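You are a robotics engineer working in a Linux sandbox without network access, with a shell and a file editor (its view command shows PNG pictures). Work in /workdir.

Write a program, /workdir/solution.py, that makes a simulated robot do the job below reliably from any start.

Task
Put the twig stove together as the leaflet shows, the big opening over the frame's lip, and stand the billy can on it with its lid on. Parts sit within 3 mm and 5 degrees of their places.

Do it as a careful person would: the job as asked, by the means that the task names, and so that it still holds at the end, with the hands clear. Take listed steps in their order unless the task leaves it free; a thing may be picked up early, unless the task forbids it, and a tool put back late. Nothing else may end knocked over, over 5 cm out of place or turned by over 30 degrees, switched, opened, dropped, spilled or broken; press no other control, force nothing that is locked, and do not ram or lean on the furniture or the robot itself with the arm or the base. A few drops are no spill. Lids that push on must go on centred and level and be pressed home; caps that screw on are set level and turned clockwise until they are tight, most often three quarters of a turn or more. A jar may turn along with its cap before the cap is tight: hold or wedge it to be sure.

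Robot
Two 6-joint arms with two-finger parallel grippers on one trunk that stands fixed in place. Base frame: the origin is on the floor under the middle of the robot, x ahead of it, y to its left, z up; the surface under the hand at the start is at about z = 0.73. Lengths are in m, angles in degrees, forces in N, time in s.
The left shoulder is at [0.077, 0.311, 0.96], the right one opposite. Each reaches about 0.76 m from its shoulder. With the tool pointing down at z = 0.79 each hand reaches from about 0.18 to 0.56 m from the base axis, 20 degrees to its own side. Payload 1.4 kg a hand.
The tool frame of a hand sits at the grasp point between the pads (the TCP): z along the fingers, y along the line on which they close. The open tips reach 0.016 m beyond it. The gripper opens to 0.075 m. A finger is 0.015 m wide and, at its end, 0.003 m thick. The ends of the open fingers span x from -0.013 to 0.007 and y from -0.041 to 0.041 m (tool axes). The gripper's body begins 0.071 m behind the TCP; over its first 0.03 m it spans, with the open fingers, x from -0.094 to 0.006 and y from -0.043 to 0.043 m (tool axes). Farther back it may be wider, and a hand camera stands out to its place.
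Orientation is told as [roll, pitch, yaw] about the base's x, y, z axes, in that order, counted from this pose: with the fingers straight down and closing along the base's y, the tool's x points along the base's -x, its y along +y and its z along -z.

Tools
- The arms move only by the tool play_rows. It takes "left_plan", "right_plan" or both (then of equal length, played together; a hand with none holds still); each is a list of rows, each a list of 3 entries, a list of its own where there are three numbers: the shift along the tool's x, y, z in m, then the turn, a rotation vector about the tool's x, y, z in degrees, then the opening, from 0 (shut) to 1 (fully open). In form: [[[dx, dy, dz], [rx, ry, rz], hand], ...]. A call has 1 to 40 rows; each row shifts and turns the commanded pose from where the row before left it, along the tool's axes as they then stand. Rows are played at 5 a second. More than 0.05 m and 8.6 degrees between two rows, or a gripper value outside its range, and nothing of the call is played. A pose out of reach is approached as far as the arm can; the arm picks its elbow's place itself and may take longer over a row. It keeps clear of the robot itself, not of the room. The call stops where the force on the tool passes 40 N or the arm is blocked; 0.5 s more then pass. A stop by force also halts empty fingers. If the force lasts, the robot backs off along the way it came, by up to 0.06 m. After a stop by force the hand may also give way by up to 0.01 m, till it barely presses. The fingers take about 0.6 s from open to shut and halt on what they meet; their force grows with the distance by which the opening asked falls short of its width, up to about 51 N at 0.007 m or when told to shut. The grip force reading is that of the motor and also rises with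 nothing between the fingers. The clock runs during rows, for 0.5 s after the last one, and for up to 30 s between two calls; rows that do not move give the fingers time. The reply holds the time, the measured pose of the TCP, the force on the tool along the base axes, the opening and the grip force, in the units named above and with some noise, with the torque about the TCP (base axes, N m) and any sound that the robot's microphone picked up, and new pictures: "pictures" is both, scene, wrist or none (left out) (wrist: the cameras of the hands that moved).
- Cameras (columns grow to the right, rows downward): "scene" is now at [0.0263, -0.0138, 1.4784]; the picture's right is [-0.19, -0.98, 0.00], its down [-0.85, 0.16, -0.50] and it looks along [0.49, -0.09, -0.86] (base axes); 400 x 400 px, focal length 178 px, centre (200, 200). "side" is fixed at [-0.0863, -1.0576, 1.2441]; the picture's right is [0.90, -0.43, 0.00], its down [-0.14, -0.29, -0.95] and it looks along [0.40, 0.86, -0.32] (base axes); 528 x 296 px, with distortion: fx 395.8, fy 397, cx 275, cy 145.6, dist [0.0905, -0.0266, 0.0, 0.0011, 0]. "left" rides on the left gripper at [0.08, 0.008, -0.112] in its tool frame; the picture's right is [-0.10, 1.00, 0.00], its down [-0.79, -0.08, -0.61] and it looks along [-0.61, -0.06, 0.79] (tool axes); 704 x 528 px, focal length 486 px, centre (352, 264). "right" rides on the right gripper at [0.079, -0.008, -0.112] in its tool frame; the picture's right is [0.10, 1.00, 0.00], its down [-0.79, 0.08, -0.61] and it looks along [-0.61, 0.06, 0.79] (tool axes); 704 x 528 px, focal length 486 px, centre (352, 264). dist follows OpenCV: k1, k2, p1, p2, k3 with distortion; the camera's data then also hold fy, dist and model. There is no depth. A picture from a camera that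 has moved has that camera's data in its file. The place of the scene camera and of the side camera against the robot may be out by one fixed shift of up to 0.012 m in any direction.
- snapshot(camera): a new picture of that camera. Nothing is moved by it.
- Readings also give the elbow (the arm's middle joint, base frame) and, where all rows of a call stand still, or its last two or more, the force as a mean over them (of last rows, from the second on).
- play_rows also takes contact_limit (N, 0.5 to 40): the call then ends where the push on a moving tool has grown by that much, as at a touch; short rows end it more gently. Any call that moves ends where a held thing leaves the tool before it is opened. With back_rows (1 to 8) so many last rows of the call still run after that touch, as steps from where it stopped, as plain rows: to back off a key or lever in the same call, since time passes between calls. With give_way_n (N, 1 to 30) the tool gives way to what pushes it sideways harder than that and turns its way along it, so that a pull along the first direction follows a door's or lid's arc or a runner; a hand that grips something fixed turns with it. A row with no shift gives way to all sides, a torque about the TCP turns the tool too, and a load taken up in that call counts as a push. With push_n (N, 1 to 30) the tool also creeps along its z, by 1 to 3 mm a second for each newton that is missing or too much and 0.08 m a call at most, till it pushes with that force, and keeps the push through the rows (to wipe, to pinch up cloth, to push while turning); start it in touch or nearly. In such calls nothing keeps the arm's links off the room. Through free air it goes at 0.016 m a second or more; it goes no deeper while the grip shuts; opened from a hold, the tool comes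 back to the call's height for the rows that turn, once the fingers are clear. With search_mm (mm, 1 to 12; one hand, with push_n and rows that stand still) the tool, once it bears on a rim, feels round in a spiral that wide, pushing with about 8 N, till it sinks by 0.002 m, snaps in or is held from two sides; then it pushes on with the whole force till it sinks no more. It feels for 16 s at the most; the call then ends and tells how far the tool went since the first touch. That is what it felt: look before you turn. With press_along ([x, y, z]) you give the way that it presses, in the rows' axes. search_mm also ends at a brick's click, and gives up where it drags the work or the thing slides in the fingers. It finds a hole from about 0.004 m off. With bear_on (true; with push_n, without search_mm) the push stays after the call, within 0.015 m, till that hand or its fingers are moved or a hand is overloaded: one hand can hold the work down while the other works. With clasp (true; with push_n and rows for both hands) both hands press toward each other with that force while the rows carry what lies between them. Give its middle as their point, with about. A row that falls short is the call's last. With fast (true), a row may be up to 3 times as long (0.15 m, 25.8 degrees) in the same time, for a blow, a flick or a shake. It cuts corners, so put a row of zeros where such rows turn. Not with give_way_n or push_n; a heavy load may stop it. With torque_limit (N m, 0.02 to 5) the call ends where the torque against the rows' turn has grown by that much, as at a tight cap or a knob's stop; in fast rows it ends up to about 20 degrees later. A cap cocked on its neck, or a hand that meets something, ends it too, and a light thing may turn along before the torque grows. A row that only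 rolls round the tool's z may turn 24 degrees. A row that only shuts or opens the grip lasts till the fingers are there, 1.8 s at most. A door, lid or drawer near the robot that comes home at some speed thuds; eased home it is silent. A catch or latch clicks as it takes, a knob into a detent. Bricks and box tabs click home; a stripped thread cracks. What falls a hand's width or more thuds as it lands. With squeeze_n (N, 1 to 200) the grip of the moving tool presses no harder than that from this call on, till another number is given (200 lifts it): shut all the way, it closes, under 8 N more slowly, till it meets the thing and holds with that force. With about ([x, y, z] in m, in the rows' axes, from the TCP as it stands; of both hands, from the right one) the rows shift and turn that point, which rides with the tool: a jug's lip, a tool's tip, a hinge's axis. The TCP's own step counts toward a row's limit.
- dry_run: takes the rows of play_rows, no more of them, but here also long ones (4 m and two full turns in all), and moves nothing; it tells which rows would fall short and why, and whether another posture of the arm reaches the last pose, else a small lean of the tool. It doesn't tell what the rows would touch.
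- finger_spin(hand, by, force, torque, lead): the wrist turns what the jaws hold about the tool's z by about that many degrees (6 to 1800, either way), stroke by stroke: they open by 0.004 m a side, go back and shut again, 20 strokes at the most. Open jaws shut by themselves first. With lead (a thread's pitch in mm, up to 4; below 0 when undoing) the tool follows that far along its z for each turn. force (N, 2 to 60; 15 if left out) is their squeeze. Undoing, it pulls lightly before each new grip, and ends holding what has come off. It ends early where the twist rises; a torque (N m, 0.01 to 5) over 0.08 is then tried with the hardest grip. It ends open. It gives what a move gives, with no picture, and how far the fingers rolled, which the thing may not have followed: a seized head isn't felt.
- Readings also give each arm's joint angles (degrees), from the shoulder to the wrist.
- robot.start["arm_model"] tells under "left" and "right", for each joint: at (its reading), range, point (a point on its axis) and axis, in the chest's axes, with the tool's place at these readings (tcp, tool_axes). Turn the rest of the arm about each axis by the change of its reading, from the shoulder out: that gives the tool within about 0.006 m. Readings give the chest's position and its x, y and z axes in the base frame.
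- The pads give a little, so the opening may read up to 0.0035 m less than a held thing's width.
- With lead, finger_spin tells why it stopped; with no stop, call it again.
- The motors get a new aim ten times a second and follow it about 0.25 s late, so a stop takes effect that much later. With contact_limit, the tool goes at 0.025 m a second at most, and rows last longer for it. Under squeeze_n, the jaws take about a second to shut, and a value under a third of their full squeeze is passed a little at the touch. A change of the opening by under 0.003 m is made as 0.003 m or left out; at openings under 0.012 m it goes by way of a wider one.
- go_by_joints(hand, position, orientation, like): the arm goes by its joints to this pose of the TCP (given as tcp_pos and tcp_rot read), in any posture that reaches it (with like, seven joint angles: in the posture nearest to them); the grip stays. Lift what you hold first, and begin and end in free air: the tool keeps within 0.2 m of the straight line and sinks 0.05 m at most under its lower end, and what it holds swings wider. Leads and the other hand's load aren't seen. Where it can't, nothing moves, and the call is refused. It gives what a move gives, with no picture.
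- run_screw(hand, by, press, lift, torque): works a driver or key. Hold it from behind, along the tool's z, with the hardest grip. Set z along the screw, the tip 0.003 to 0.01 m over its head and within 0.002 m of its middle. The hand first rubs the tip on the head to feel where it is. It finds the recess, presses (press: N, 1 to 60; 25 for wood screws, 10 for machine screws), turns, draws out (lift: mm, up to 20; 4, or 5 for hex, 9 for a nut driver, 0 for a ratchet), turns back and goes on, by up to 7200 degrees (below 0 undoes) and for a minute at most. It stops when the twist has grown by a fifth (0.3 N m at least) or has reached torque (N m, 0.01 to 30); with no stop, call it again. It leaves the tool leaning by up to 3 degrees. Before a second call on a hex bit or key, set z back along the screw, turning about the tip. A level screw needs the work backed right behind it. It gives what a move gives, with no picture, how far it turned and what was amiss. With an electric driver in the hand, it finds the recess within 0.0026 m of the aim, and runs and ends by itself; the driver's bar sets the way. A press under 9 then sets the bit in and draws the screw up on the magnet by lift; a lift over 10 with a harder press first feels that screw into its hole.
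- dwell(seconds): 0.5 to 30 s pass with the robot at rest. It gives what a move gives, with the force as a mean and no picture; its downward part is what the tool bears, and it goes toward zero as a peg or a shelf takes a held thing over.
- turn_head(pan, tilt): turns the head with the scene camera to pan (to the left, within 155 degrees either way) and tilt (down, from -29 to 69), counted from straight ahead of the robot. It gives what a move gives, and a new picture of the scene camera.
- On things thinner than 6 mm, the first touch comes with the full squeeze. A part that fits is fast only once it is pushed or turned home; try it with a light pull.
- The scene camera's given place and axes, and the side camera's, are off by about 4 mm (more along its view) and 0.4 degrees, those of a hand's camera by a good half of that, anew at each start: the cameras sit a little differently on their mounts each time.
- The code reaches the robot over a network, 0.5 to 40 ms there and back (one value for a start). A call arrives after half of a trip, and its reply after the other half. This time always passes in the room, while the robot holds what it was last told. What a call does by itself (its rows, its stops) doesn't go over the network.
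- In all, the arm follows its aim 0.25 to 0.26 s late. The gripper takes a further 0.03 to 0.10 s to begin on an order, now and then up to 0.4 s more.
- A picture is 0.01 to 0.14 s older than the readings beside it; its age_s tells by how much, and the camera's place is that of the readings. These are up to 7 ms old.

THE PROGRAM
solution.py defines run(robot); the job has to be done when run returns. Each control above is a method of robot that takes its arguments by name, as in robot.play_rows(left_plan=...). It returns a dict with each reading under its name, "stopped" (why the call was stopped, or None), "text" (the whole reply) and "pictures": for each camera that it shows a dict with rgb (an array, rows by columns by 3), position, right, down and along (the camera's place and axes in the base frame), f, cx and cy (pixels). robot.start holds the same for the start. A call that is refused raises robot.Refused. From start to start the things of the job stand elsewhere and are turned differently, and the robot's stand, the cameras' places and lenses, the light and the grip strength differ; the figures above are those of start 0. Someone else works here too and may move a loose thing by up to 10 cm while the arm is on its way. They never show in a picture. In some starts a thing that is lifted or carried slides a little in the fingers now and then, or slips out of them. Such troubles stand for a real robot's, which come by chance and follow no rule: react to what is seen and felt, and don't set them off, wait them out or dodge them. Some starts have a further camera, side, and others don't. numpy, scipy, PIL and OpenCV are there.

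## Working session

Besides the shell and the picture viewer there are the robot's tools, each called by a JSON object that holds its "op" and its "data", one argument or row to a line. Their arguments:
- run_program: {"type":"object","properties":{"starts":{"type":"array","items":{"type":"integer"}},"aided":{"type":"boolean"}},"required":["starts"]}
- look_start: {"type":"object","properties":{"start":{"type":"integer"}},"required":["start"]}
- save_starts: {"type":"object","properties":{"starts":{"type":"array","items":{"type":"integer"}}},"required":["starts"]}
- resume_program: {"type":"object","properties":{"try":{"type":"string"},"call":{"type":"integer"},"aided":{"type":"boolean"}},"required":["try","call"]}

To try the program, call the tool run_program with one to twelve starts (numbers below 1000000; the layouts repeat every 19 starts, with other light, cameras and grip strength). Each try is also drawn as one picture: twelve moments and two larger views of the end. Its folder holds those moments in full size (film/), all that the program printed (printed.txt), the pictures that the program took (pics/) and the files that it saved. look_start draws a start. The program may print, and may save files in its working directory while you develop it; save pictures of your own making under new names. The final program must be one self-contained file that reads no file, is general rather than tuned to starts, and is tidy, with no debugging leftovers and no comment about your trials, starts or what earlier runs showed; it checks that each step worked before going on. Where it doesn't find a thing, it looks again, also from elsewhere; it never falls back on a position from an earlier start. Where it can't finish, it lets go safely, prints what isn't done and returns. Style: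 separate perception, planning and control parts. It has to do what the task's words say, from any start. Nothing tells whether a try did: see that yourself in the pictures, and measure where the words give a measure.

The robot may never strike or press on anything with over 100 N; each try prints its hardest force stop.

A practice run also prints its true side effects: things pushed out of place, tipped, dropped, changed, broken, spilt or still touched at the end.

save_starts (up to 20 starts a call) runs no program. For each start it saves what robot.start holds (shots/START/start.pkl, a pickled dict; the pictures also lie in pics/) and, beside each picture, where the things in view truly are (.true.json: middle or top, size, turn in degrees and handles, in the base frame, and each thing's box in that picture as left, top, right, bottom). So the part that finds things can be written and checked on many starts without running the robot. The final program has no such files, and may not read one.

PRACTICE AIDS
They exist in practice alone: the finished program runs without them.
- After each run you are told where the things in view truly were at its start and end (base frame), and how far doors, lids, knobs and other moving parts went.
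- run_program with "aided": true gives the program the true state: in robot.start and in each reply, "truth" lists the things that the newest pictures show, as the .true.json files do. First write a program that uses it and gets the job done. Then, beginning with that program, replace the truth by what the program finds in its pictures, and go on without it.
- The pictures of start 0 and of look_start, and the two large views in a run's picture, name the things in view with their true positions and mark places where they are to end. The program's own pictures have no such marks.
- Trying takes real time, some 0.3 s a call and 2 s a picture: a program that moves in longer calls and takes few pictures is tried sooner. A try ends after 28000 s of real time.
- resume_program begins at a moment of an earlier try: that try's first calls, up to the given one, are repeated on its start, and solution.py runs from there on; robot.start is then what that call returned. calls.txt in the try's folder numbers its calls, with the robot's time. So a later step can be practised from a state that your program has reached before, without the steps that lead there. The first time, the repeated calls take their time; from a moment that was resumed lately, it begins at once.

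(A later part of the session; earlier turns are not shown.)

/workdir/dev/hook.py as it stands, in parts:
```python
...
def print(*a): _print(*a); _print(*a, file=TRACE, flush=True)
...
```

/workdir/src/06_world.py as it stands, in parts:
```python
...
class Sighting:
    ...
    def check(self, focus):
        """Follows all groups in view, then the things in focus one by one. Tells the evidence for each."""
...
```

{"op": "run_program", "data": {
  "starts": [152,153,154,155,156,157,158,159,160,161,162,163],
  "aided": false
}}

```text
start 152: the program ran to its end; ended at 907 s after 493 calls; force stops 0; side effects: none; picture: runs/040_start152/film.png
truly, at the start (base frame, m): stove frame middle [0.543, -0.038, 0.78], turned -68.0 degrees; fire grate middle [0.346, -0.157, 0.749], turned -138.0 degrees; feed plate middle [0.433, 0.131, 0.786], turned -72.0 degrees; vent plate middle [0.48, 0.147, 0.786], turned -72.0 degrees; vent plate middle [0.528, 0.162, 0.786], turned -72.0 degrees; vent plate middle [0.575, 0.178, 0.786], turned -72.0 degrees; pot bar middle [0.3, 0.054, 0.747], turned -101.0 degrees; pot bar middle [0.341, 0.046, 0.747], turned -101.0 degrees; billy can middle [0.528, -0.247, 0.764], turned -173.0 degrees; billy lid middle [0.383, -0.311, 0.745], turned -171.0 degrees; bar rest middle [0.32, 0.05, 0.738], turned -101.0 degrees; plate holder middle [0.506, 0.155, 0.741], turned -72.0 degrees; drier end middle [0.542, 0.392, 0.828], turned -90.0 degrees; flower head middle [0.37, 0.41, 0.738], turned -86.0 degrees; flower head middle [0.307, 0.41, 0.738], turned -95.0 degrees; flower head middle [0.433, 0.41, 0.738], turned 93.0 degrees
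truly, at the end (base frame, m): stove frame middle [0.441, -0.007, 0.78], turned -80.0 degrees; fire grate middle [0.459, -0.004, 0.761], turned -80.0 degrees; feed plate middle [0.408, -0.012, 0.792], turned -80.0 degrees; vent plate middle [0.467, -0.055, 0.792], turned 10.0 degrees; vent plate middle [0.45, 0.047, 0.792], turned 10.0 degrees; vent plate middle [0.51, 0.005, 0.792], turned -80.0 degrees; pot bar middle [0.435, -0.009, 0.843], turned -80.0 degrees; pot bar middle [0.482, 0.0, 0.843], turned -80.0 degrees; billy can middle [0.462, -0.025, 0.892], turned -81.0 degrees; billy lid middle [0.46, -0.006, 0.934], turned -132.0 degrees; flower head middle [0.307, 0.41, 0.738], turned -95.0 degrees; flower head middle [0.307, 0.475, 0.738], turned -86.0 degrees; flower head middle [0.37, 0.41, 0.738], turned -86.0 degrees; flower head middle [0.37, 0.475, 0.738], turned 93.0 degrees; flower head middle [0.433, 0.41, 0.738], turned 93.0 degrees; drier end middle [0.542, 0.392, 0.828], turned -90.0 degrees
Setback: the vent plate is not where it was.
Setback: the vent plate is not where it was.
Setback: the vent plate is not where it was.
Setback: the vent plate is not where it was.
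The stove is built.

start 153: the program ran to its end; ended at 865 s after 462 calls; force stops 0; side effects: none; picture: runs/040_start153/film.png
truly, at the start (base frame, m): stove frame middle [0.602, -0.042, 0.78], turned -71.0 degrees; fire grate middle [0.372, -0.22, 0.749], turned -97.0 degrees; feed plate middle [0.381, 0.174, 0.786], turned -106.0 degrees; vent plate middle [0.429, 0.161, 0.786], turned -106.0 degrees; vent plate middle [0.477, 0.147, 0.786], turned -106.0 degrees; vent plate middle [0.525, 0.134, 0.786], turned -106.0 degrees; pot bar middle [0.365, -0.094, 0.747], turned -58.0 degrees; pot bar middle [0.4, -0.072, 0.747], turned -58.0 degrees; billy can middle [0.541, -0.258, 0.764], turned 110.0 degrees; billy lid middle [0.365, -0.361, 0.745], turned -128.0 degrees; bar rest middle [0.383, -0.083, 0.738], turned -58.0 degrees; flower head middle [0.357, 0.425, 0.738], turned -86.0 degrees; flower head middle [0.357, 0.36, 0.738], turned -95.0 degrees; flower head middle [0.42, 0.425, 0.738], turned 93.0 degrees; flower head middle [0.42, 0.36, 0.738], turned -86.0 degrees; cell tray middle [0.405, 0.565, 0.739], turned -92.0 degrees
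truly, at the end (base frame, m): stove frame middle [0.512, -0.038, 0.78], turned -37.0 degrees; fire grate middle [0.523, -0.023, 0.761], turned -37.0 degrees; feed plate middle [0.491, -0.065, 0.792], turned -37.0 degrees; vent plate middle [0.482, 0.007, 0.792], turned -127.0 degrees; vent plate middle [0.565, -0.054, 0.792], turned -127.0 degrees; vent plate middle [0.554, 0.018, 0.792], turned -37.0 degrees; pot bar middle [0.539, -0.004, 0.843], turned -37.0 degrees; pot bar middle [0.509, -0.043, 0.843], turned -37.0 degrees; billy can middle [0.539, -0.036, 0.892], turned -37.0 degrees; billy lid middle [0.522, -0.023, 0.934], turned -44.0 degrees; flower head middle [0.357, 0.425, 0.738], turned -86.0 degrees; flower head middle [0.357, 0.36, 0.738], turned -95.0 degrees; flower head middle [0.42, 0.425, 0.738], turned 93.0 degrees; flower head middle [0.42, 0.36, 0.738], turned -86.0 degrees; flower head middle [0.483, 0.425, 0.738], turned -95.0 degrees; cell tray middle [0.405, 0.565, 0.739], turned -92.0 degrees
The stove is built.

start 154: the program ran to its end; ended at 916 s after 466 calls; force stops 0; side effects: none; picture: runs/040_start154/film.png
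truly, at the start (base frame, m): stove frame middle [0.602, 0.02, 0.78], turned -77.0 degrees; fire grate middle [0.387, -0.097, 0.749], turned -93.0 degrees; feed plate middle [0.483, 0.241, 0.786], turned -76.0 degrees; vent plate middle [0.531, 0.253, 0.786], turned -76.0 degrees; vent plate middle [0.58, 0.265, 0.786], turned -76.0 degrees; vent plate middle [0.629, 0.277, 0.786], turned -76.0 degrees; pot bar middle [0.362, 0.162, 0.747], turned -89.0 degrees; pot bar middle [0.404, 0.163, 0.747], turned -89.0 degrees; billy can middle [0.521, -0.181, 0.764], turned 103.0 degrees; billy lid middle [0.368, -0.251, 0.745], turned -112.0 degrees; bar rest middle [0.383, 0.162, 0.738], turned -89.0 degrees; plate holder middle [0.558, 0.26, 0.741], turned -76.0 degrees; flower head middle [0.357, 0.46, 0.738], turned -95.0 degrees; flower head middle [0.42, 0.46, 0.738], turned -86.0 degrees; flower head middle [0.483, 0.46, 0.738], turned 93.0 degrees; drier end middle [0.592, 0.442, 0.828], turned -90.0 degrees
truly, at the end (base frame, m): stove frame middle [0.477, 0.028, 0.78], turned -77.0 degrees; fire grate middle [0.494, 0.033, 0.761], turned -77.0 degrees; feed plate middle [0.444, 0.02, 0.792], turned -77.0 degrees; vent plate middle [0.545, 0.044, 0.792], turned -77.0 degrees; vent plate middle [0.507, -0.019, 0.792], turned 13.0 degrees; vent plate middle [0.482, 0.083, 0.792], turned 13.0 degrees; pot bar middle [0.518, 0.038, 0.843], turned -77.0 degrees; pot bar middle [0.471, 0.026, 0.843], turned -76.0 degrees; billy can middle [0.5, 0.012, 0.892], turned -77.0 degrees; billy lid middle [0.495, 0.033, 0.934], turned -69.0 degrees; flower head middle [0.357, 0.46, 0.738], turned -95.0 degrees; flower head middle [0.357, 0.525, 0.738], turned -86.0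 degrees; flower head middle [0.42, 0.46, 0.738], turned -86.0 degrees; flower head middle [0.42, 0.525, 0.738], turned 93.0 degrees; flower head middle [0.483, 0.46, 0.738], turned 93.0 degrees; flower head middle [0.483, 0.525, 0.738], turned -95.0 degrees
The stove is built.

start 155: the program ran to its end; ended at 781 s after 401 calls; force stops 0; side effects: none; picture: runs/040_start155/film.png
truly, at the start (base frame, m): stove frame middle [0.527, 0.087, 0.78], turned -88.0 degrees; fire grate middle [0.358, -0.127, 0.749], turned 48.0 degrees; feed plate middle [0.407, 0.264, 0.786], turned -101.0 degrees; vent plate middle [0.456, 0.254, 0.786], turned -101.0 degrees; vent plate middle [0.505, 0.245, 0.786], turned -101.0 degrees; vent plate middle [0.554, 0.236, 0.786], turned -101.0 degrees; pot bar middle [0.358, 0.068, 0.747], turned -64.0 degrees; pot bar middle [0.396, 0.086, 0.747], turned -64.0 degrees; billy can middle [0.568, -0.109, 0.764], turned 76.0 degrees; billy lid middle [0.371, -0.281, 0.745], turned 174.0 degrees; flower head middle [0.307, 0.525, 0.738], turned -86.0 degrees; flower head middle [0.307, 0.46, 0.738], turned -95.0 degrees; flower head middle [0.37, 0.525, 0.738], turned 93.0 degrees; flower head middle [0.37, 0.46, 0.738], turned -86.0 degrees; bar rest middle [0.377, 0.077, 0.738], turned -64.0 degrees; flower head middle [0.433, 0.525, 0.738], turned -95.0 degrees
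truly, at the end (base frame, m): stove frame middle [0.497, 0.076, 0.78], turned -159.0 degrees; fire grate middle [0.504, 0.06, 0.761], turned 21.0 degrees; feed plate middle [0.484, 0.108, 0.792], turned -159.0 degrees; vent plate middle [0.552, 0.078, 0.792], turned 111.0 degrees; vent plate middle [0.522, 0.01, 0.792], turned -159.0 degrees; vent plate middle [0.455, 0.04, 0.792], turned 111.0 degrees; pot bar middle [0.495, 0.082, 0.843], turned 21.0 degrees; pot bar middle [0.512, 0.036, 0.843], turned 21.0 degrees; billy can middle [0.483, 0.052, 0.892], turned -160.0 degrees; billy lid middle [0.503, 0.059, 0.934], turned -68.0 degrees; flower head middle [0.307, 0.46, 0.738], turned -95.0 degrees; flower head middle [0.307, 0.525, 0.738], turned -86.0 degrees; flower head middle [0.37, 0.46, 0.738], turned -86.0 degrees; flower head middle [0.37, 0.525, 0.738], turned 93.0 degrees; flower head middle [0.433, 0.46, 0.738], turned 93.0 degrees; flower head middle [0.433, 0.525, 0.738], turned -95.0 degrees
The stove is built.

start 156: the program ran to its end; ended at 1071 s after 539 calls; force stops 0; side effects: none; picture: runs/040_start156/film.png
truly, at the start (base frame, m): stove frame middle [0.517, 0.102, 0.78], turned 98.0 degrees; fire grate middle [0.351, -0.074, 0.749], turned 7.0 degrees; feed plate middle [0.469, 0.298, 0.786], turned -80.0 degrees; vent plate middle [0.518, 0.306, 0.786], turned -80.0 degrees; vent plate middle [0.567, 0.315, 0.786], turned -80.0 degrees; vent plate middle [0.616, 0.323, 0.786], turned -80.0 degrees; pot bar middle [0.313, 0.094, 0.747], turned -112.0 degrees; pot bar middle [0.352, 0.078, 0.747], turned -112.0 degrees; billy can middle [0.572, -0.128, 0.764], turned 106.0 degrees; billy lid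 middle [0.344, -0.207, 0.745], turned -93.0 degrees; flower head middle [0.307, 0.51, 0.738], turned -95.0 degrees; flower head middle [0.307, 0.575, 0.738], turned -86.0 degrees; flower head middle [0.37, 0.51, 0.738], turned -86.0 degrees; flower head middle [0.37, 0.575, 0.738], turned 93.0 degrees; bar rest middle [0.332, 0.086, 0.738], turned -112.0 degrees; flower head middle [0.433, 0.51, 0.738], turned 93.0 degrees
truly, at the end (base frame, m): stove frame middle [0.485, 0.099, 0.78], turned 86.0 degrees; fire grate middle [0.467, 0.1, 0.761], turned 87.0 degrees; feed plate middle [0.519, 0.097, 0.792], turned -94.0 degrees; vent plate middle [0.47, 0.151, 0.792], turned -4.0 degrees; vent plate middle [0.464, 0.048, 0.792], turned -4.0 degrees; vent plate middle [0.415, 0.104, 0.792], turned -94.0 degrees; pot bar middle [0.444, 0.102, 0.843], turned -94.0 degrees; pot bar middle [0.491, 0.098, 0.843], turned 87.0 degrees; billy can middle [0.468, 0.121, 0.892], turned 87.0 degrees; billy lid middle [0.467, 0.101, 0.934], turned -4.0 degrees; flower head middle [0.307, 0.51, 0.738], turned -95.0 degrees; flower head middle [0.37, 0.51, 0.738], turned -86.0 degrees; flower head middle [0.307, 0.575, 0.738], turned -86.0 degrees; flower head middle [0.433, 0.51, 0.738], turned 93.0 degrees; flower head middle [0.37, 0.575, 0.738], turned 93.0 degrees; drier end middle [0.542, 0.492, 0.828], turned -90.0 degrees
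Setback: the billy can is not seated.
The stove is built.

start 157: the program ran to its end; ended at 938 s after 474 calls; force stops 0; side effects: none; picture: runs/040_start157/film.png
truly, at the start (base frame, m): stove frame middle [0.578, -0.037, 0.78], turned 129.0 degrees; fire grate middle [0.401, -0.109, 0.749], turned -88.0 degrees; feed plate middle [0.481, 0.231, 0.786], turned -80.0 degrees; vent plate middle [0.53, 0.24, 0.786], turned -80.0 degrees; vent plate middle [0.579, 0.249, 0.786], turned -80.0 degrees; vent plate middle [0.629, 0.258, 0.786], turned -80.0 degrees; pot bar middle [0.349, 0.046, 0.747], turned -95.0 degrees; pot bar middle [0.391, 0.042, 0.747], turned -95.0 degrees; billy can middle [0.555, -0.24, 0.764], turned -106.0 degrees; billy lid middle [0.406, -0.256, 0.745], turned 93.0 degrees; flower head middle [0.357, 0.46, 0.738], turned -95.0 degrees; flower head middle [0.357, 0.525, 0.738], turned -86.0 degrees; flower head middle [0.42, 0.46, 0.738], turned -86.0 degrees; flower head middle [0.42, 0.525, 0.738], turned 93.0 degrees; flower head middle [0.483, 0.46, 0.738], turned 93.0 degrees; flower head middle [0.483, 0.525, 0.738], turned -95.0 degrees
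truly, at the end (base frame, m): stove frame middle [0.509, 0.038, 0.78], turned 103.0 degrees; fire grate middle [0.491, 0.034, 0.761], turned -77.0 degrees; feed plate middle [0.542, 0.045, 0.792], turned -77.0 degrees; vent plate middle [0.479, 0.085, 0.792], turned 13.0 degrees; vent plate middle [0.503, -0.017, 0.792], turned 13.0 degrees; vent plate middle [0.441, 0.022, 0.792], turned -77.0 degrees; pot bar middle [0.515, 0.04, 0.843], turned -77.0 degrees; pot bar middle [0.468, 0.028, 0.843], turned -77.0 degrees; billy can middle [0.487, 0.054, 0.892], turned 103.0 degrees; billy lid middle [0.492, 0.034, 0.934], turned 137.0 degrees; flower head middle [0.357, 0.46, 0.738], turned -95.0 degrees; flower head middle [0.357, 0.525, 0.738], turned -86.0 degrees; flower head middle [0.42, 0.46, 0.738], turned -86.0 degrees; flower head middle [0.42, 0.525, 0.738], turned 93.0 degrees; flower head middle [0.483, 0.46, 0.738], turned 93.0 degrees; flower head middle [0.483, 0.525, 0.738], turned -95.0 degrees
Setback: the grate is not seated.
The stove is built.

start 158: the program ran to its end; ended at 879 s after 473 calls; force stops 0; side effects: none; picture: runs/040_start158/film.png
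truly, at the start (base frame, m): stove frame middle [0.532, -0.053, 0.78], turned -80.0 degrees; fire grate middle [0.375, -0.254, 0.749], turned 66.0 degrees; feed plate middle [0.474, 0.194, 0.786], turned -128.0 degrees; vent plate middle [0.513, 0.163, 0.786], turned -128.0 degrees; vent plate middle [0.552, 0.132, 0.786], turned -128.0 degrees; vent plate middle [0.592, 0.102, 0.786], turned -128.0 degrees; pot bar middle [0.354, -0.079, 0.747], turned -79.0 degrees; pot bar middle [0.395, -0.071, 0.747], turned -79.0 degrees; billy can middle [0.511, -0.249, 0.764], turned -91.0 degrees; billy lid middle [0.479, -0.394, 0.745], turned 77.0 degrees; bar rest middle [0.374, -0.075, 0.738], turned -79.0 degrees; flower head middle [0.307, 0.36, 0.738], turned -95.0 degrees; flower head middle [0.37, 0.36, 0.738], turned -86.0 degrees; plate holder middle [0.534, 0.147, 0.741], turned -128.0 degrees; flower head middle [0.433, 0.36, 0.738], turned 93.0 degrees; drier end middle [0.542, 0.342, 0.828], turned -90.0 degrees
truly, at the end (base frame, m): stove frame middle [0.504, -0.027, 0.78], turned -116.0 degrees; fire grate middle [0.52, -0.035, 0.761], turned 64.0 degrees; feed plate middle [0.474, -0.013, 0.792], turned 64.0 degrees; vent plate middle [0.498, -0.081, 0.792], turned 154.0 degrees; vent plate middle [0.567, -0.058, 0.792], turned -116.0 degrees; vent plate middle [0.543, 0.012, 0.792], turned 154.0 degrees; pot bar middle [0.499, -0.024, 0.843], turned -116.0 degrees; pot bar middle [0.542, -0.046, 0.843], turned -116.0 degrees; billy can middle [0.512, -0.053, 0.892], turned -116.0 degrees; billy lid middle [0.521, -0.036, 0.934], turned -178.0 degrees; flower head middle [0.307, 0.425, 0.738], turned -86.0 degrees; flower head middle [0.307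, 0.36, 0.738], turned -95.0 degrees; flower head middle [0.37, 0.425, 0.738], turned 93.0 degrees; flower head middle [0.37, 0.36, 0.738], turned -86.0 degrees; flower head middle [0.433, 0.425, 0.738], turned -95.0 degrees; flower head middle [0.433, 0.36, 0.738], turned 93.0 degrees
Setback: the feed plate is not seated.
The stove is built.

start 159: the program ran to its end; ended at 1071 s after 612 calls; force stops 0; side effects: none; picture: runs/040_start159/film.png
truly, at the start (base frame, m): stove frame middle [0.528, 0.004, 0.78], turned -146.0 degrees; fire grate middle [0.431, -0.194, 0.749], turned -66.0 degrees; feed plate middle [0.425, 0.195, 0.786], turned -87.0 degrees; vent plate middle [0.475, 0.198, 0.786], turned -87.0 degrees; vent plate middle [0.525, 0.2, 0.786], turned -87.0 degrees; vent plate middle [0.575, 0.203, 0.786], turned -87.0 degrees; pot bar middle [0.305, 0.003, 0.747], turned -79.0 degrees; pot bar middle [0.346, 0.012, 0.747], turned -79.0 degrees; billy can middle [0.589, -0.193, 0.764], turned 174.0 degrees; billy lid middle [0.44, -0.324, 0.745], turned 5.0 degrees; flower head middle [0.307, 0.475, 0.738], turned -86.0 degrees; flower head middle [0.307, 0.41, 0.738], turned -95.0 degrees; flower head middle [0.37, 0.475, 0.738], turned 93.0 degrees; flower head middle [0.37, 0.41, 0.738], turned -86.0 degrees; bar rest middle [0.325, 0.008, 0.738], turned -79.0 degrees; cell tray middle [0.355, 0.615, 0.739], turned -92.0 degrees
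truly, at the end (base frame, m): stove frame middle [0.466, 0.038, 0.78], turned -172.0 degrees; fire grate middle [0.468, 0.02, 0.761], turned 8.0 degrees; feed plate middle [0.461, 0.072, 0.792], turned 8.0 degrees; vent plate middle [0.52, 0.028, 0.792], turned -82.0 degrees; vent plate middle [0.477, -0.031, 0.792], turned 8.0 degrees; vent plate middle [0.417, 0.013, 0.792], turned -82.0 degrees; pot bar middle [0.471, -0.003, 0.843], turned -171.0 degrees; pot bar middle [0.466, 0.045, 0.843], turned 8.0 degrees; billy can middle [0.448, 0.017, 0.892], turned -172.0 degrees; billy lid middle [0.469, 0.021, 0.934], turned -35.0 degrees; flower head middle [0.307, 0.41, 0.738], turned -95.0 degrees; flower head middle [0.307, 0.475, 0.738], turned -86.0 degrees; flower head middle [0.37, 0.41, 0.738], turned -86.0 degrees; flower head middle [0.37, 0.475, 0.738], turned 93.0 degrees; flower head middle [0.433, 0.41, 0.738], turned 93.0 degrees; flower head middle [0.433, 0.475, 0.738], turned -95.0 degrees
Setback: the billy can is not seated.
Setback: the right arm was stopped (stopped in row 10 (right hand): the held thing left the tool; the commanded pose is now the measured one).
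Setback: the right arm was stopped (stopped in row 6 (right hand): the held thing left the tool; the commanded pose is now the measured one).
The stove is built.

start 160: the program ran to its end; ended at 1313 s after 688 calls; force stops 0; side effects: none; picture: runs/040_start160/film.png
truly, at the start (base frame, m): stove frame middle [0.493, 0.111, 0.78], turned -88.0 degrees; fire grate middle [0.361, -0.056, 0.749], turned -21.0 degrees; feed plate middle [0.371, 0.32, 0.786], turned -101.0 degrees; vent plate middle [0.421, 0.311, 0.786], turned -101.0 degrees; vent plate middle [0.47, 0.302, 0.786], turned -101.0 degrees; vent plate middle [0.519, 0.292, 0.786], turned -101.0 degrees; pot bar middle [0.323, 0.147, 0.747], turned -107.0 degrees; pot bar middle [0.363, 0.134, 0.747], turned -107.0 degrees; billy can middle [0.496, -0.14, 0.764], turned 80.0 degrees; billy lid middle [0.359, -0.212, 0.745], turned 77.0 degrees; bar rest middle [0.343, 0.14, 0.738], turned -107.0 degrees; plate holder middle [0.447, 0.306, 0.741], turned -101.0 degrees; flower head middle [0.307, 0.51, 0.738], turned -95.0 degrees; flower head middle [0.37, 0.51, 0.738], turned -86.0 degrees; drier end middle [0.542, 0.492, 0.828], turned -90.0 degrees; flower head middle [0.433, 0.51, 0.738], turned 93.0 degrees
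truly, at the end (base frame, m): stove frame middle [0.481, 0.1, 0.78], turned -74.0 degrees; fire grate middle [0.498, 0.106, 0.761], turned 106.0 degrees; feed plate middle [0.448, 0.091, 0.792], turned -74.0 degrees; vent plate middle [0.513, 0.055, 0.792], turned -164.0 degrees; vent plate middle [0.548, 0.119, 0.792], turned 106.0 degrees; vent plate middle [0.484, 0.155, 0.792], turned -164.0 degrees; pot bar middle [0.522, 0.11, 0.843], turned -74.0 degrees; pot bar middle [0.475, 0.099, 0.843], turned -74.0 degrees; billy can middle [0.505, 0.085, 0.892], turned -74.0 degrees; billy lid middle [0.499, 0.106, 0.934], turned 24.0 degrees; flower head middle [0.307, 0.51, 0.738], turned -95.0 degrees; flower head middle [0.37, 0.51, 0.738], turned -86.0 degrees; flower head middle [0.307, 0.575, 0.738], turned -86.0 degrees; flower head middle [0.37, 0.575, 0.738], turned 93.0 degrees; flower head middle [0.433, 0.51, 0.738], turned 93.0 degrees; drier end middle [0.542, 0.492, 0.828], turned -90.0 degrees
Setback: the billy can is not seated.
Setback: the left arm was stopped (stopped in row 5 (left hand): the held thing left the tool; the commanded pose is now the measured one).
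The stove is built.

start 161: the program ran to its end; ended at 783 s after 414 calls; force stops 0; side effects: none; picture: runs/040_start161/film.png
truly, at the start (base frame, m): stove frame middle [0.499, -0.004, 0.78], turned -87.0 degrees; fire grate middle [0.356, -0.158, 0.749], turned 22.0 degrees; feed plate middle [0.408, 0.183, 0.786], turned -81.0 degrees; vent plate middle [0.457, 0.19, 0.786], turned -81.0 degrees; vent plate middle [0.507, 0.198, 0.786], turned -81.0 degrees; vent plate middle [0.556, 0.205, 0.786], turned -81.0 degrees; pot bar middle [0.304, 0.164, 0.747], turned -96.0 degrees; pot bar middle [0.346, 0.16, 0.747], turned -96.0 degrees; billy can middle [0.524, -0.159, 0.764], turned 18.0 degrees; billy lid middle [0.392, -0.325, 0.745], turned 114.0 degrees; bar rest middle [0.325, 0.162, 0.738], turned -96.0 degrees; plate holder middle [0.484, 0.194, 0.741], turned -81.0 degrees; flower head middle [0.307, 0.46, 0.738], turned -95.0 degrees; flower head middle [0.37, 0.46, 0.738], turned -86.0 degrees; drier end middle [0.542, 0.442, 0.828], turned -90.0 degrees; flower head middle [0.433, 0.46, 0.738], turned 93.0 degrees
truly, at the end (base frame, m): stove frame middle [0.413, 0.01, 0.78], turned -86.0 degrees; fire grate middle [0.431, 0.01, 0.761], turned -86.0 degrees; feed plate middle [0.379, 0.007, 0.792], turned -86.0 degrees; vent plate middle [0.428, 0.063, 0.792], turned 4.0 degrees; vent plate middle [0.435, -0.041, 0.792], turned 4.0 degrees; vent plate middle [0.483, 0.015, 0.792], turned -86.0 degrees; pot bar middle [0.455, 0.011, 0.843], turned -87.0 degrees; pot bar middle [0.407, 0.008, 0.843], turned -86.0 degrees; billy can middle [0.431, -0.008, 0.892], turned -87.0 degrees; billy lid middle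 [0.429, 0.013, 0.934], turned -153.0 degrees; flower head middle [0.307, 0.46, 0.738], turned -95.0 degrees; flower head middle [0.307, 0.525, 0.738], turned -86.0 degrees; flower head middle [0.37, 0.46, 0.738], turned -86.0 degrees; flower head middle [0.37, 0.525, 0.738], turned 93.0 degrees; flower head middle [0.433, 0.46, 0.738], turned 93.0 degrees; flower head middle [0.433, 0.525, 0.738], turned -95.0 degrees
Setback: the frame is not where it was.
The stove is built.

start 162: the program ran to its end; ended at 960 s after 499 calls; force stops 0; side effects: none; picture: runs/040_start162/film.png
truly, at the start (base frame, m): stove frame middle [0.582, -0.027, 0.78], turned 27.0 degrees; fire grate middle [0.369, -0.161, 0.749], turned -81.0 degrees; feed plate middle [0.379, 0.176, 0.786], turned -82.0 degrees; vent plate middle [0.429, 0.183, 0.786], turned -82.0 degrees; vent plate middle [0.478, 0.19, 0.786], turned -82.0 degrees; vent plate middle [0.528, 0.196, 0.786], turned -82.0 degrees; pot bar middle [0.386, -0.017, 0.747], turned -91.0 degrees; pot bar middle [0.428, -0.018, 0.747], turned -91.0 degrees; billy can middle [0.505, -0.258, 0.764], turned -92.0 degrees; billy lid middle [0.375, -0.319, 0.745], turned 33.0 degrees; bar rest middle [0.407, -0.017, 0.738], turned -91.0 degrees; flower head middle [0.357, 0.475, 0.738], turned -86.0 degrees; flower head middle [0.357, 0.41, 0.738], turned -95.0 degrees; flower head middle [0.42, 0.475, 0.738], turned 93.0 degrees; flower head middle [0.42, 0.41, 0.738], turned -86.0 degrees; cell tray middle [0.405, 0.615, 0.739], turned -92.0 degrees
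truly, at the end (base frame, m): stove frame middle [0.533, 0.058, 0.78], turned 98.0 degrees; fire grate middle [0.516, 0.056, 0.761], turned -82.0 degrees; feed plate middle [0.567, 0.062, 0.792], turned -82.0 degrees; vent plate middle [0.522, 0.004, 0.792], turned 8.0 degrees; vent plate middle [0.509, 0.107, 0.792], turned 8.0 degrees; vent plate middle [0.464, 0.048, 0.792], turned -82.0 degrees; pot bar middle [0.539, 0.059, 0.843], turned -82.0 degrees; pot bar middle [0.491, 0.053, 0.843], turned -82.0 degrees; billy can middle [0.513, 0.077, 0.892], turned 97.0 degrees; billy lid middle [0.515, 0.057, 0.934], turned -2.0 degrees; flower head middle [0.357, 0.41, 0.738], turned -95.0 degrees; flower head middle [0.357, 0.475, 0.738], turned -86.0 degrees; flower head middle [0.42, 0.41, 0.738], turned -86.0 degrees; flower head middle [0.42, 0.475, 0.738], turned 93.0 degrees; flower head middle [0.483, 0.41, 0.738], turned 93.0 degrees; cell tray middle [0.405, 0.615, 0.739], turned -92.0 degrees
Setback: the right arm was stopped (stopped in row 10 (right hand): the held thing left the tool; the commanded pose is now the measured one).
The stove is built.

start 163: the program ran to its end; ended at 780 s after 387 calls; force stops 0; side effects: none; picture: runs/040_start163/film.png
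truly, at the start (base frame, m): stove frame middle [0.496, -0.041, 0.78], turned -81.0 degrees; fire grate middle [0.408, -0.24, 0.749], turned 116.0 degrees; feed plate middle [0.4, 0.176, 0.786], turned -105.0 degrees; vent plate middle [0.449, 0.164, 0.786], turned -105.0 degrees; vent plate middle [0.497, 0.151, 0.786], turned -105.0 degrees; vent plate middle [0.545, 0.138, 0.786], turned -105.0 degrees; pot bar middle [0.289, -0.013, 0.747], turned -78.0 degrees; pot bar middle [0.33, -0.004, 0.747], turned -78.0 degrees; billy can middle [0.545, -0.239, 0.764], turned -84.0 degrees; billy lid middle [0.377, -0.385, 0.745], turned 169.0 degrees; bar rest middle [0.309, -0.009, 0.738], turned -78.0 degrees; flower head middle [0.307, 0.425, 0.738], turned -86.0 degrees; flower head middle [0.307, 0.36, 0.738], turned -95.0 degrees; flower head middle [0.37, 0.425, 0.738], turned 93.0 degrees; cell tray middle [0.355, 0.565, 0.739], turned -92.0 degrees; flower head middle [0.37, 0.36, 0.738], turned -86.0 degrees
truly, at the end (base frame, m): stove frame middle [0.483, -0.042, 0.78], turned -94.0 degrees; fire grate middle [0.502, -0.043, 0.761], turned 86.0 degrees; feed plate middle [0.45, -0.04, 0.792], turned -94.0 degrees; vent plate middle [0.498, -0.096, 0.792], turned 176.0 degrees; vent plate middle [0.505, 0.008, 0.792], turned -4.0 degrees; vent plate middle [0.553, -0.048, 0.792], turned -94.0 degrees; pot bar middle [0.526, -0.046, 0.843], turned -94.0 degrees; pot bar middle [0.477, -0.041, 0.843], turned -94.0 degrees; billy can middle [0.499, -0.064, 0.892], turned -95.0 degrees; billy lid middle [0.5, -0.043, 0.934], turned -147.0 degrees; flower head middle [0.307, 0.425, 0.738], turned -86.0 degrees; flower head middle [0.307, 0.36, 0.738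], turned -95.0 degrees; flower head middle [0.37, 0.425, 0.738], turned 93.0 degrees; flower head middle [0.37, 0.36, 0.738], turned -86.0 degrees; flower head middle [0.433, 0.425, 0.738], turned -95.0 degrees; cell tray middle [0.355, 0.565, 0.739], turned -92.0 degrees
The stove is built.
```

```bash
cd /workdir/dev; cat > endtab.py <<'E'
"""rows: start, then x y z yaw (mm, deg) of frame grate feed vent vent vent bar bar can lid"""
import sys,endchk
N=['stove frame','fire grate','feed plate']+['vent plate']*3+['pot bar']*2+['billy can','billy lid']
for l in open(sys.argv[1]):
    s,*rest=l.split('|');v=[list(map(float,p.split())) for p in rest];assert len(v)==10
    o=endchk.check([(n,[x/1000 for x in p[:3]],p[3]) for n,p in zip(N,v)])
    print(s,'worst %.1f mm %.0f deg |'%(max(x[1] for x in o),max(abs(x[2]) for x in o)),' '.join('%s %.1f'%x[:2] for x in o))
E
cat > end040.txt <<'E'
152|441 -7 780 -80|459 -4 761 -80|408 -12 792 -80|467 -55 792 10|450 47 792 10|510 5 792 -80|435 -9 843 -80|482 0 843 -80|462 -25 892 -81|460 -6 934 -132
153|512 -38 780 -37|523 -23 761 -37|491 -65 792 -37|482 7 792 -127|565 -54 792 -127|554 18 792 -37|539 -4 843 -37|509 -43 843 -37|539 -36 892 -37|522 -23 934 -44
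154|477 28 780 -77|494 33 761 -77|444 20 792 -77|545 44 792 -77|507 -19 792 13|482 83 792 13|518 38 843 -77|471 26 843 -76|500 12 892 -77|495 33 934 -69
155|497 76 780 -159|504 60 761 21|484 108 792 -159|552 78 792 111|522 10 792 -159|455 40 792 111|495 82 843 21|512 36 843 21|483 52 892 -160|503 59 934 -68
156|485 99 780 86|467 100 761 87|519 97 792 -94|470 151 792 -4|464 48 792 -4|415 104 792 -94|444 102 843 -94|491 98 843 87|468 121 892 87|467 101 934 -4
157|509 38 780 103|491 34 761 -77|542 45 792 -77|479 85 792 13|503 -17 792 13|441 22 792 -77|515 40 843 -77|468 28 843 -77|487 54 892 103|492 34 934 137
158|504 -27 780 -116|520 -35 761 64|474 -13 792 64|498 -81 792 154|567 -58 792 -116|543 12 792 154|499 -24 843 -116|542 -46 843 -116|512 -53 892 -116|521 -36 934 -178
159|466 38 780 -172|468 20 761 8|461 72 792 8|520 28 792 -82|477 -31 792 8|417 13 792 -82|471 -3 843 -171|466 45 843 8|448 17 892 -172|469 21 934 -35
160|481 100 780 -74|498 106 761 106|448 91 792 -74|513 55 792 -164|548 119 792 106|484 155 792 -164|522 110 843 -74|475 99 843 -74|505 85 892 -74|499 106 934 24
161|413 10 780 -86|431 10 761 -86|379 7 792 -86|428 63 792 4|435 -41 792 4|483 15 792 -86|455 11 843 -87|407 8 843 -86|431 -8 892 -87|429 13 934 -153
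162|533 58 780 98|516 56 761 -82|567 62 792 -82|522 4 792 8|509 107 792 8|464 48 792 -82|539 59 843 -82|491 53 843 -82|513 77 892 97|515 57 934 -2
163|483 -42 780 -94|502 -43 761 86|450 -40 792 -94|498 -96 792 176|505 8 792 -4|553 -48 792 -94|526 -46 843 -94|477 -41 843 -94|499 -64 892 -95|500 -43 934 -147
E
python3 endtab.py end040.txt; ls ../runs/040_start152 ../runs/040_start152/film; ls ../runs/040_start152/pics | tail -4; cat ../runs/040_start160/printed.txt
```

```text
152 worst 1.7 mm 1 deg | grate 0.4 feed 1.0 vent 0.8 vent 0.5 vent 0.2 bar 1.0 bar 0.5 can 0.9 lid 1.7
153 worst 1.8 mm 0 deg | grate 0.7 feed 0.6 vent 1.0 vent 1.1 vent 0.2 bar 1.8 bar 0.6 can 0.2 lid 0.9
154 worst 1.1 mm 1 deg | grate 1.1 feed 0.4 vent 0.3 vent 0.9 vent 0.9 bar 0.6 bar 0.7 can 0.9 lid 1.1
155 worst 1.2 mm 1 deg | grate 1.0 feed 0.9 vent 0.2 vent 0.7 vent 0.6 bar 0.4 bar 0.8 can 1.2 lid 0.7
156 worst 1.3 mm 1 deg | grate 0.3 feed 0.4 vent 1.3 vent 0.7 vent 0.2 bar 0.9 bar 0.6 can 0.3 lid 0.5
157 worst 0.9 mm 0 deg | grate 0.5 feed 0.7 vent 0.9 vent 0.3 vent 0.3 bar 0.7 bar 0.6 can 0.2 lid 0.4
158 worst 1.4 mm 0 deg | grate 0.3 feed 1.1 vent 0.9 vent 0.3 vent 0.2 bar 0.5 bar 0.6 can 0.9 lid 1.4
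159 worst 1.3 mm 1 deg | grate 0.6 feed 0.4 vent 0.6 vent 1.3 vent 0.1 bar 1.0 bar 1.3 can 0.4 lid 1.3
160 worst 1.7 mm 0 deg | grate 1.1 feed 0.5 vent 0.4 vent 0.4 vent 0.1 bar 1.7 bar 0.7 can 1.1 lid 1.3
161 worst 1.9 mm 1 deg | grate 1.3 feed 0.6 vent 0.7 vent 0.6 vent 0.2 bar 1.9 bar 1.6 can 1.6 lid 1.1
162 worst 1.2 mm 1 deg | grate 1.0 feed 0.8 vent 0.4 vent 1.1 vent 0.4 bar 0.2 bar 0.9 can 1.2 lid 0.6
163 worst 1.5 mm 1 deg | grate 1.1 feed 1.0 vent 1.1 vent 0.7 vent 1.1 bar 1.5 bar 0.6 can 0.4 lid 1.0
../runs/040_start152:
calls.txt
film
film.png
pics
printed.txt
solution.py

../runs/040_start152/film:
00_0s.png
01_23s.png
02_67s.png
03_101s.png
04_159s.png
05_198s.png
06_290s.png
07_359s.png
08_505s.png
09_632s.png
10_827s.png
11_907s.png
537_left.json
537_left.png
540_right.json
540_right.png
Setback: the billy can is not seated.
Setback: the left arm was stopped (stopped in row 5 (left hand): the held thing left the tool; the commanded pose is now the measured one).
The stove is built.
```

View /workdir/runs/040_start159/film.png

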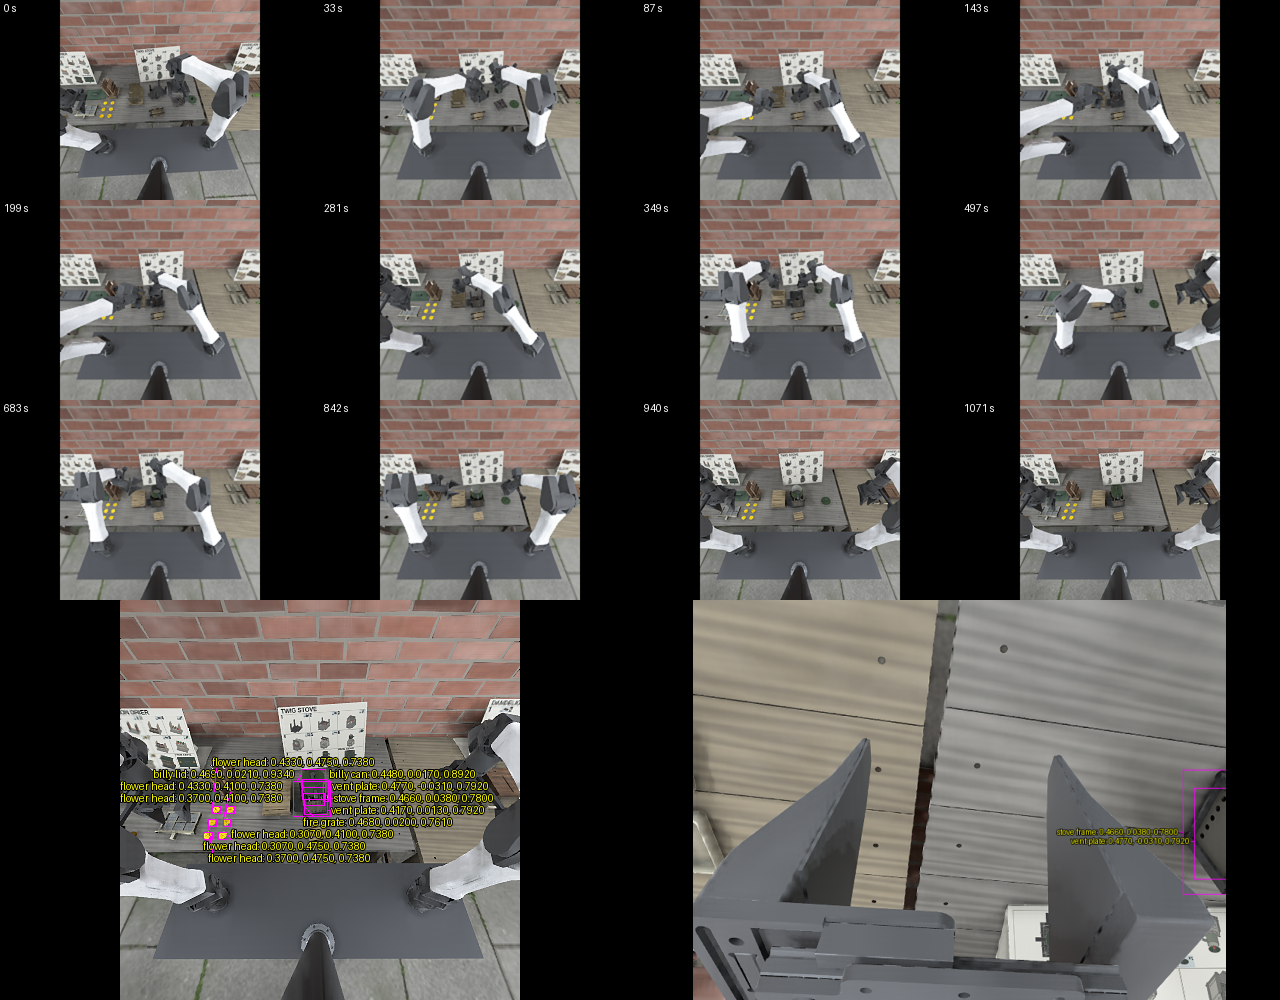

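```bash
cd /workdir; md5sum solution.py; wc -l solution.py; ls runs | tail -20; ls runs/040_start159 runs/040_start159/pics | tail -30; cat dev/endtab.py; head -3 dev/end040.txt
```

```text
db06d699257c9ff96d9ebec8a7539f04  solution.py
2827 solution.py
039_start143
039_start144
039_start145
039_start146
039_start147
039_start148
039_start149
039_start150
040_start152
040_start153
040_start154
040_start155
040_start156
040_start157
040_start158
040_start159
040_start160
040_start161
040_start162
040_start163
631_right.json
631_right.png
637_left.json
637_left.png
638_right.json
638_right.png
641_left.json
641_left.png
642_right.json
642_right.png
646_left.json
646_left.png
647_right.json
647_right.png
650_left.json
650_left.png
651_right.json
651_right.png
652_left.json
652_left.png
653_right.json
653_right.png
656_left.json
656_left.png
658_left.json
658_left.png
660_right.json
660_right.png
662_right.json
662_right.png
"""rows: start, then x y z yaw (mm, deg) of frame grate feed vent vent vent bar bar can lid"""
import sys,endchk
N=['stove frame','fire grate','feed plate']+['vent plate']*3+['pot bar']*2+['billy can','billy lid']
for l in open(sys.argv[1]):
    s,*rest=l.split('|');v=[list(map(float,p.split())) for p in rest];assert len(v)==10
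    o=endchk.check([(n,[x/1000 for x in p[:3]],p[3]) for n,p in zip(N,v)])
    print(s,'worst %.1f mm %.0f deg |'%(max(x[1] for x in o),max(abs(x[2]) for x in o)),' '.join('%s %.1f'%x[:2] for x in o))
152|441 -7 780 -80|459 -4 761 -80|408 -12 792 -80|467 -55 792 10|450 47 792 10|510 5 792 -80|435 -9 843 -80|482 0 843 -80|462 -25 892 -81|460 -6 934 -132
153|512 -38 780 -37|523 -23 761 -37|491 -65 792 -37|482 7 792 -127|565 -54 792 -127|554 18 792 -37|539 -4 843 -37|509 -43 843 -37|539 -36 892 -37|522 -23 934 -44
154|477 28 780 -77|494 33 761 -77|444 20 792 -77|545 44 792 -77|507 -19 792 13|482 83 792 13|518 38 843 -77|471 26 843 -76|500 12 892 -77|495 33 934 -69
```

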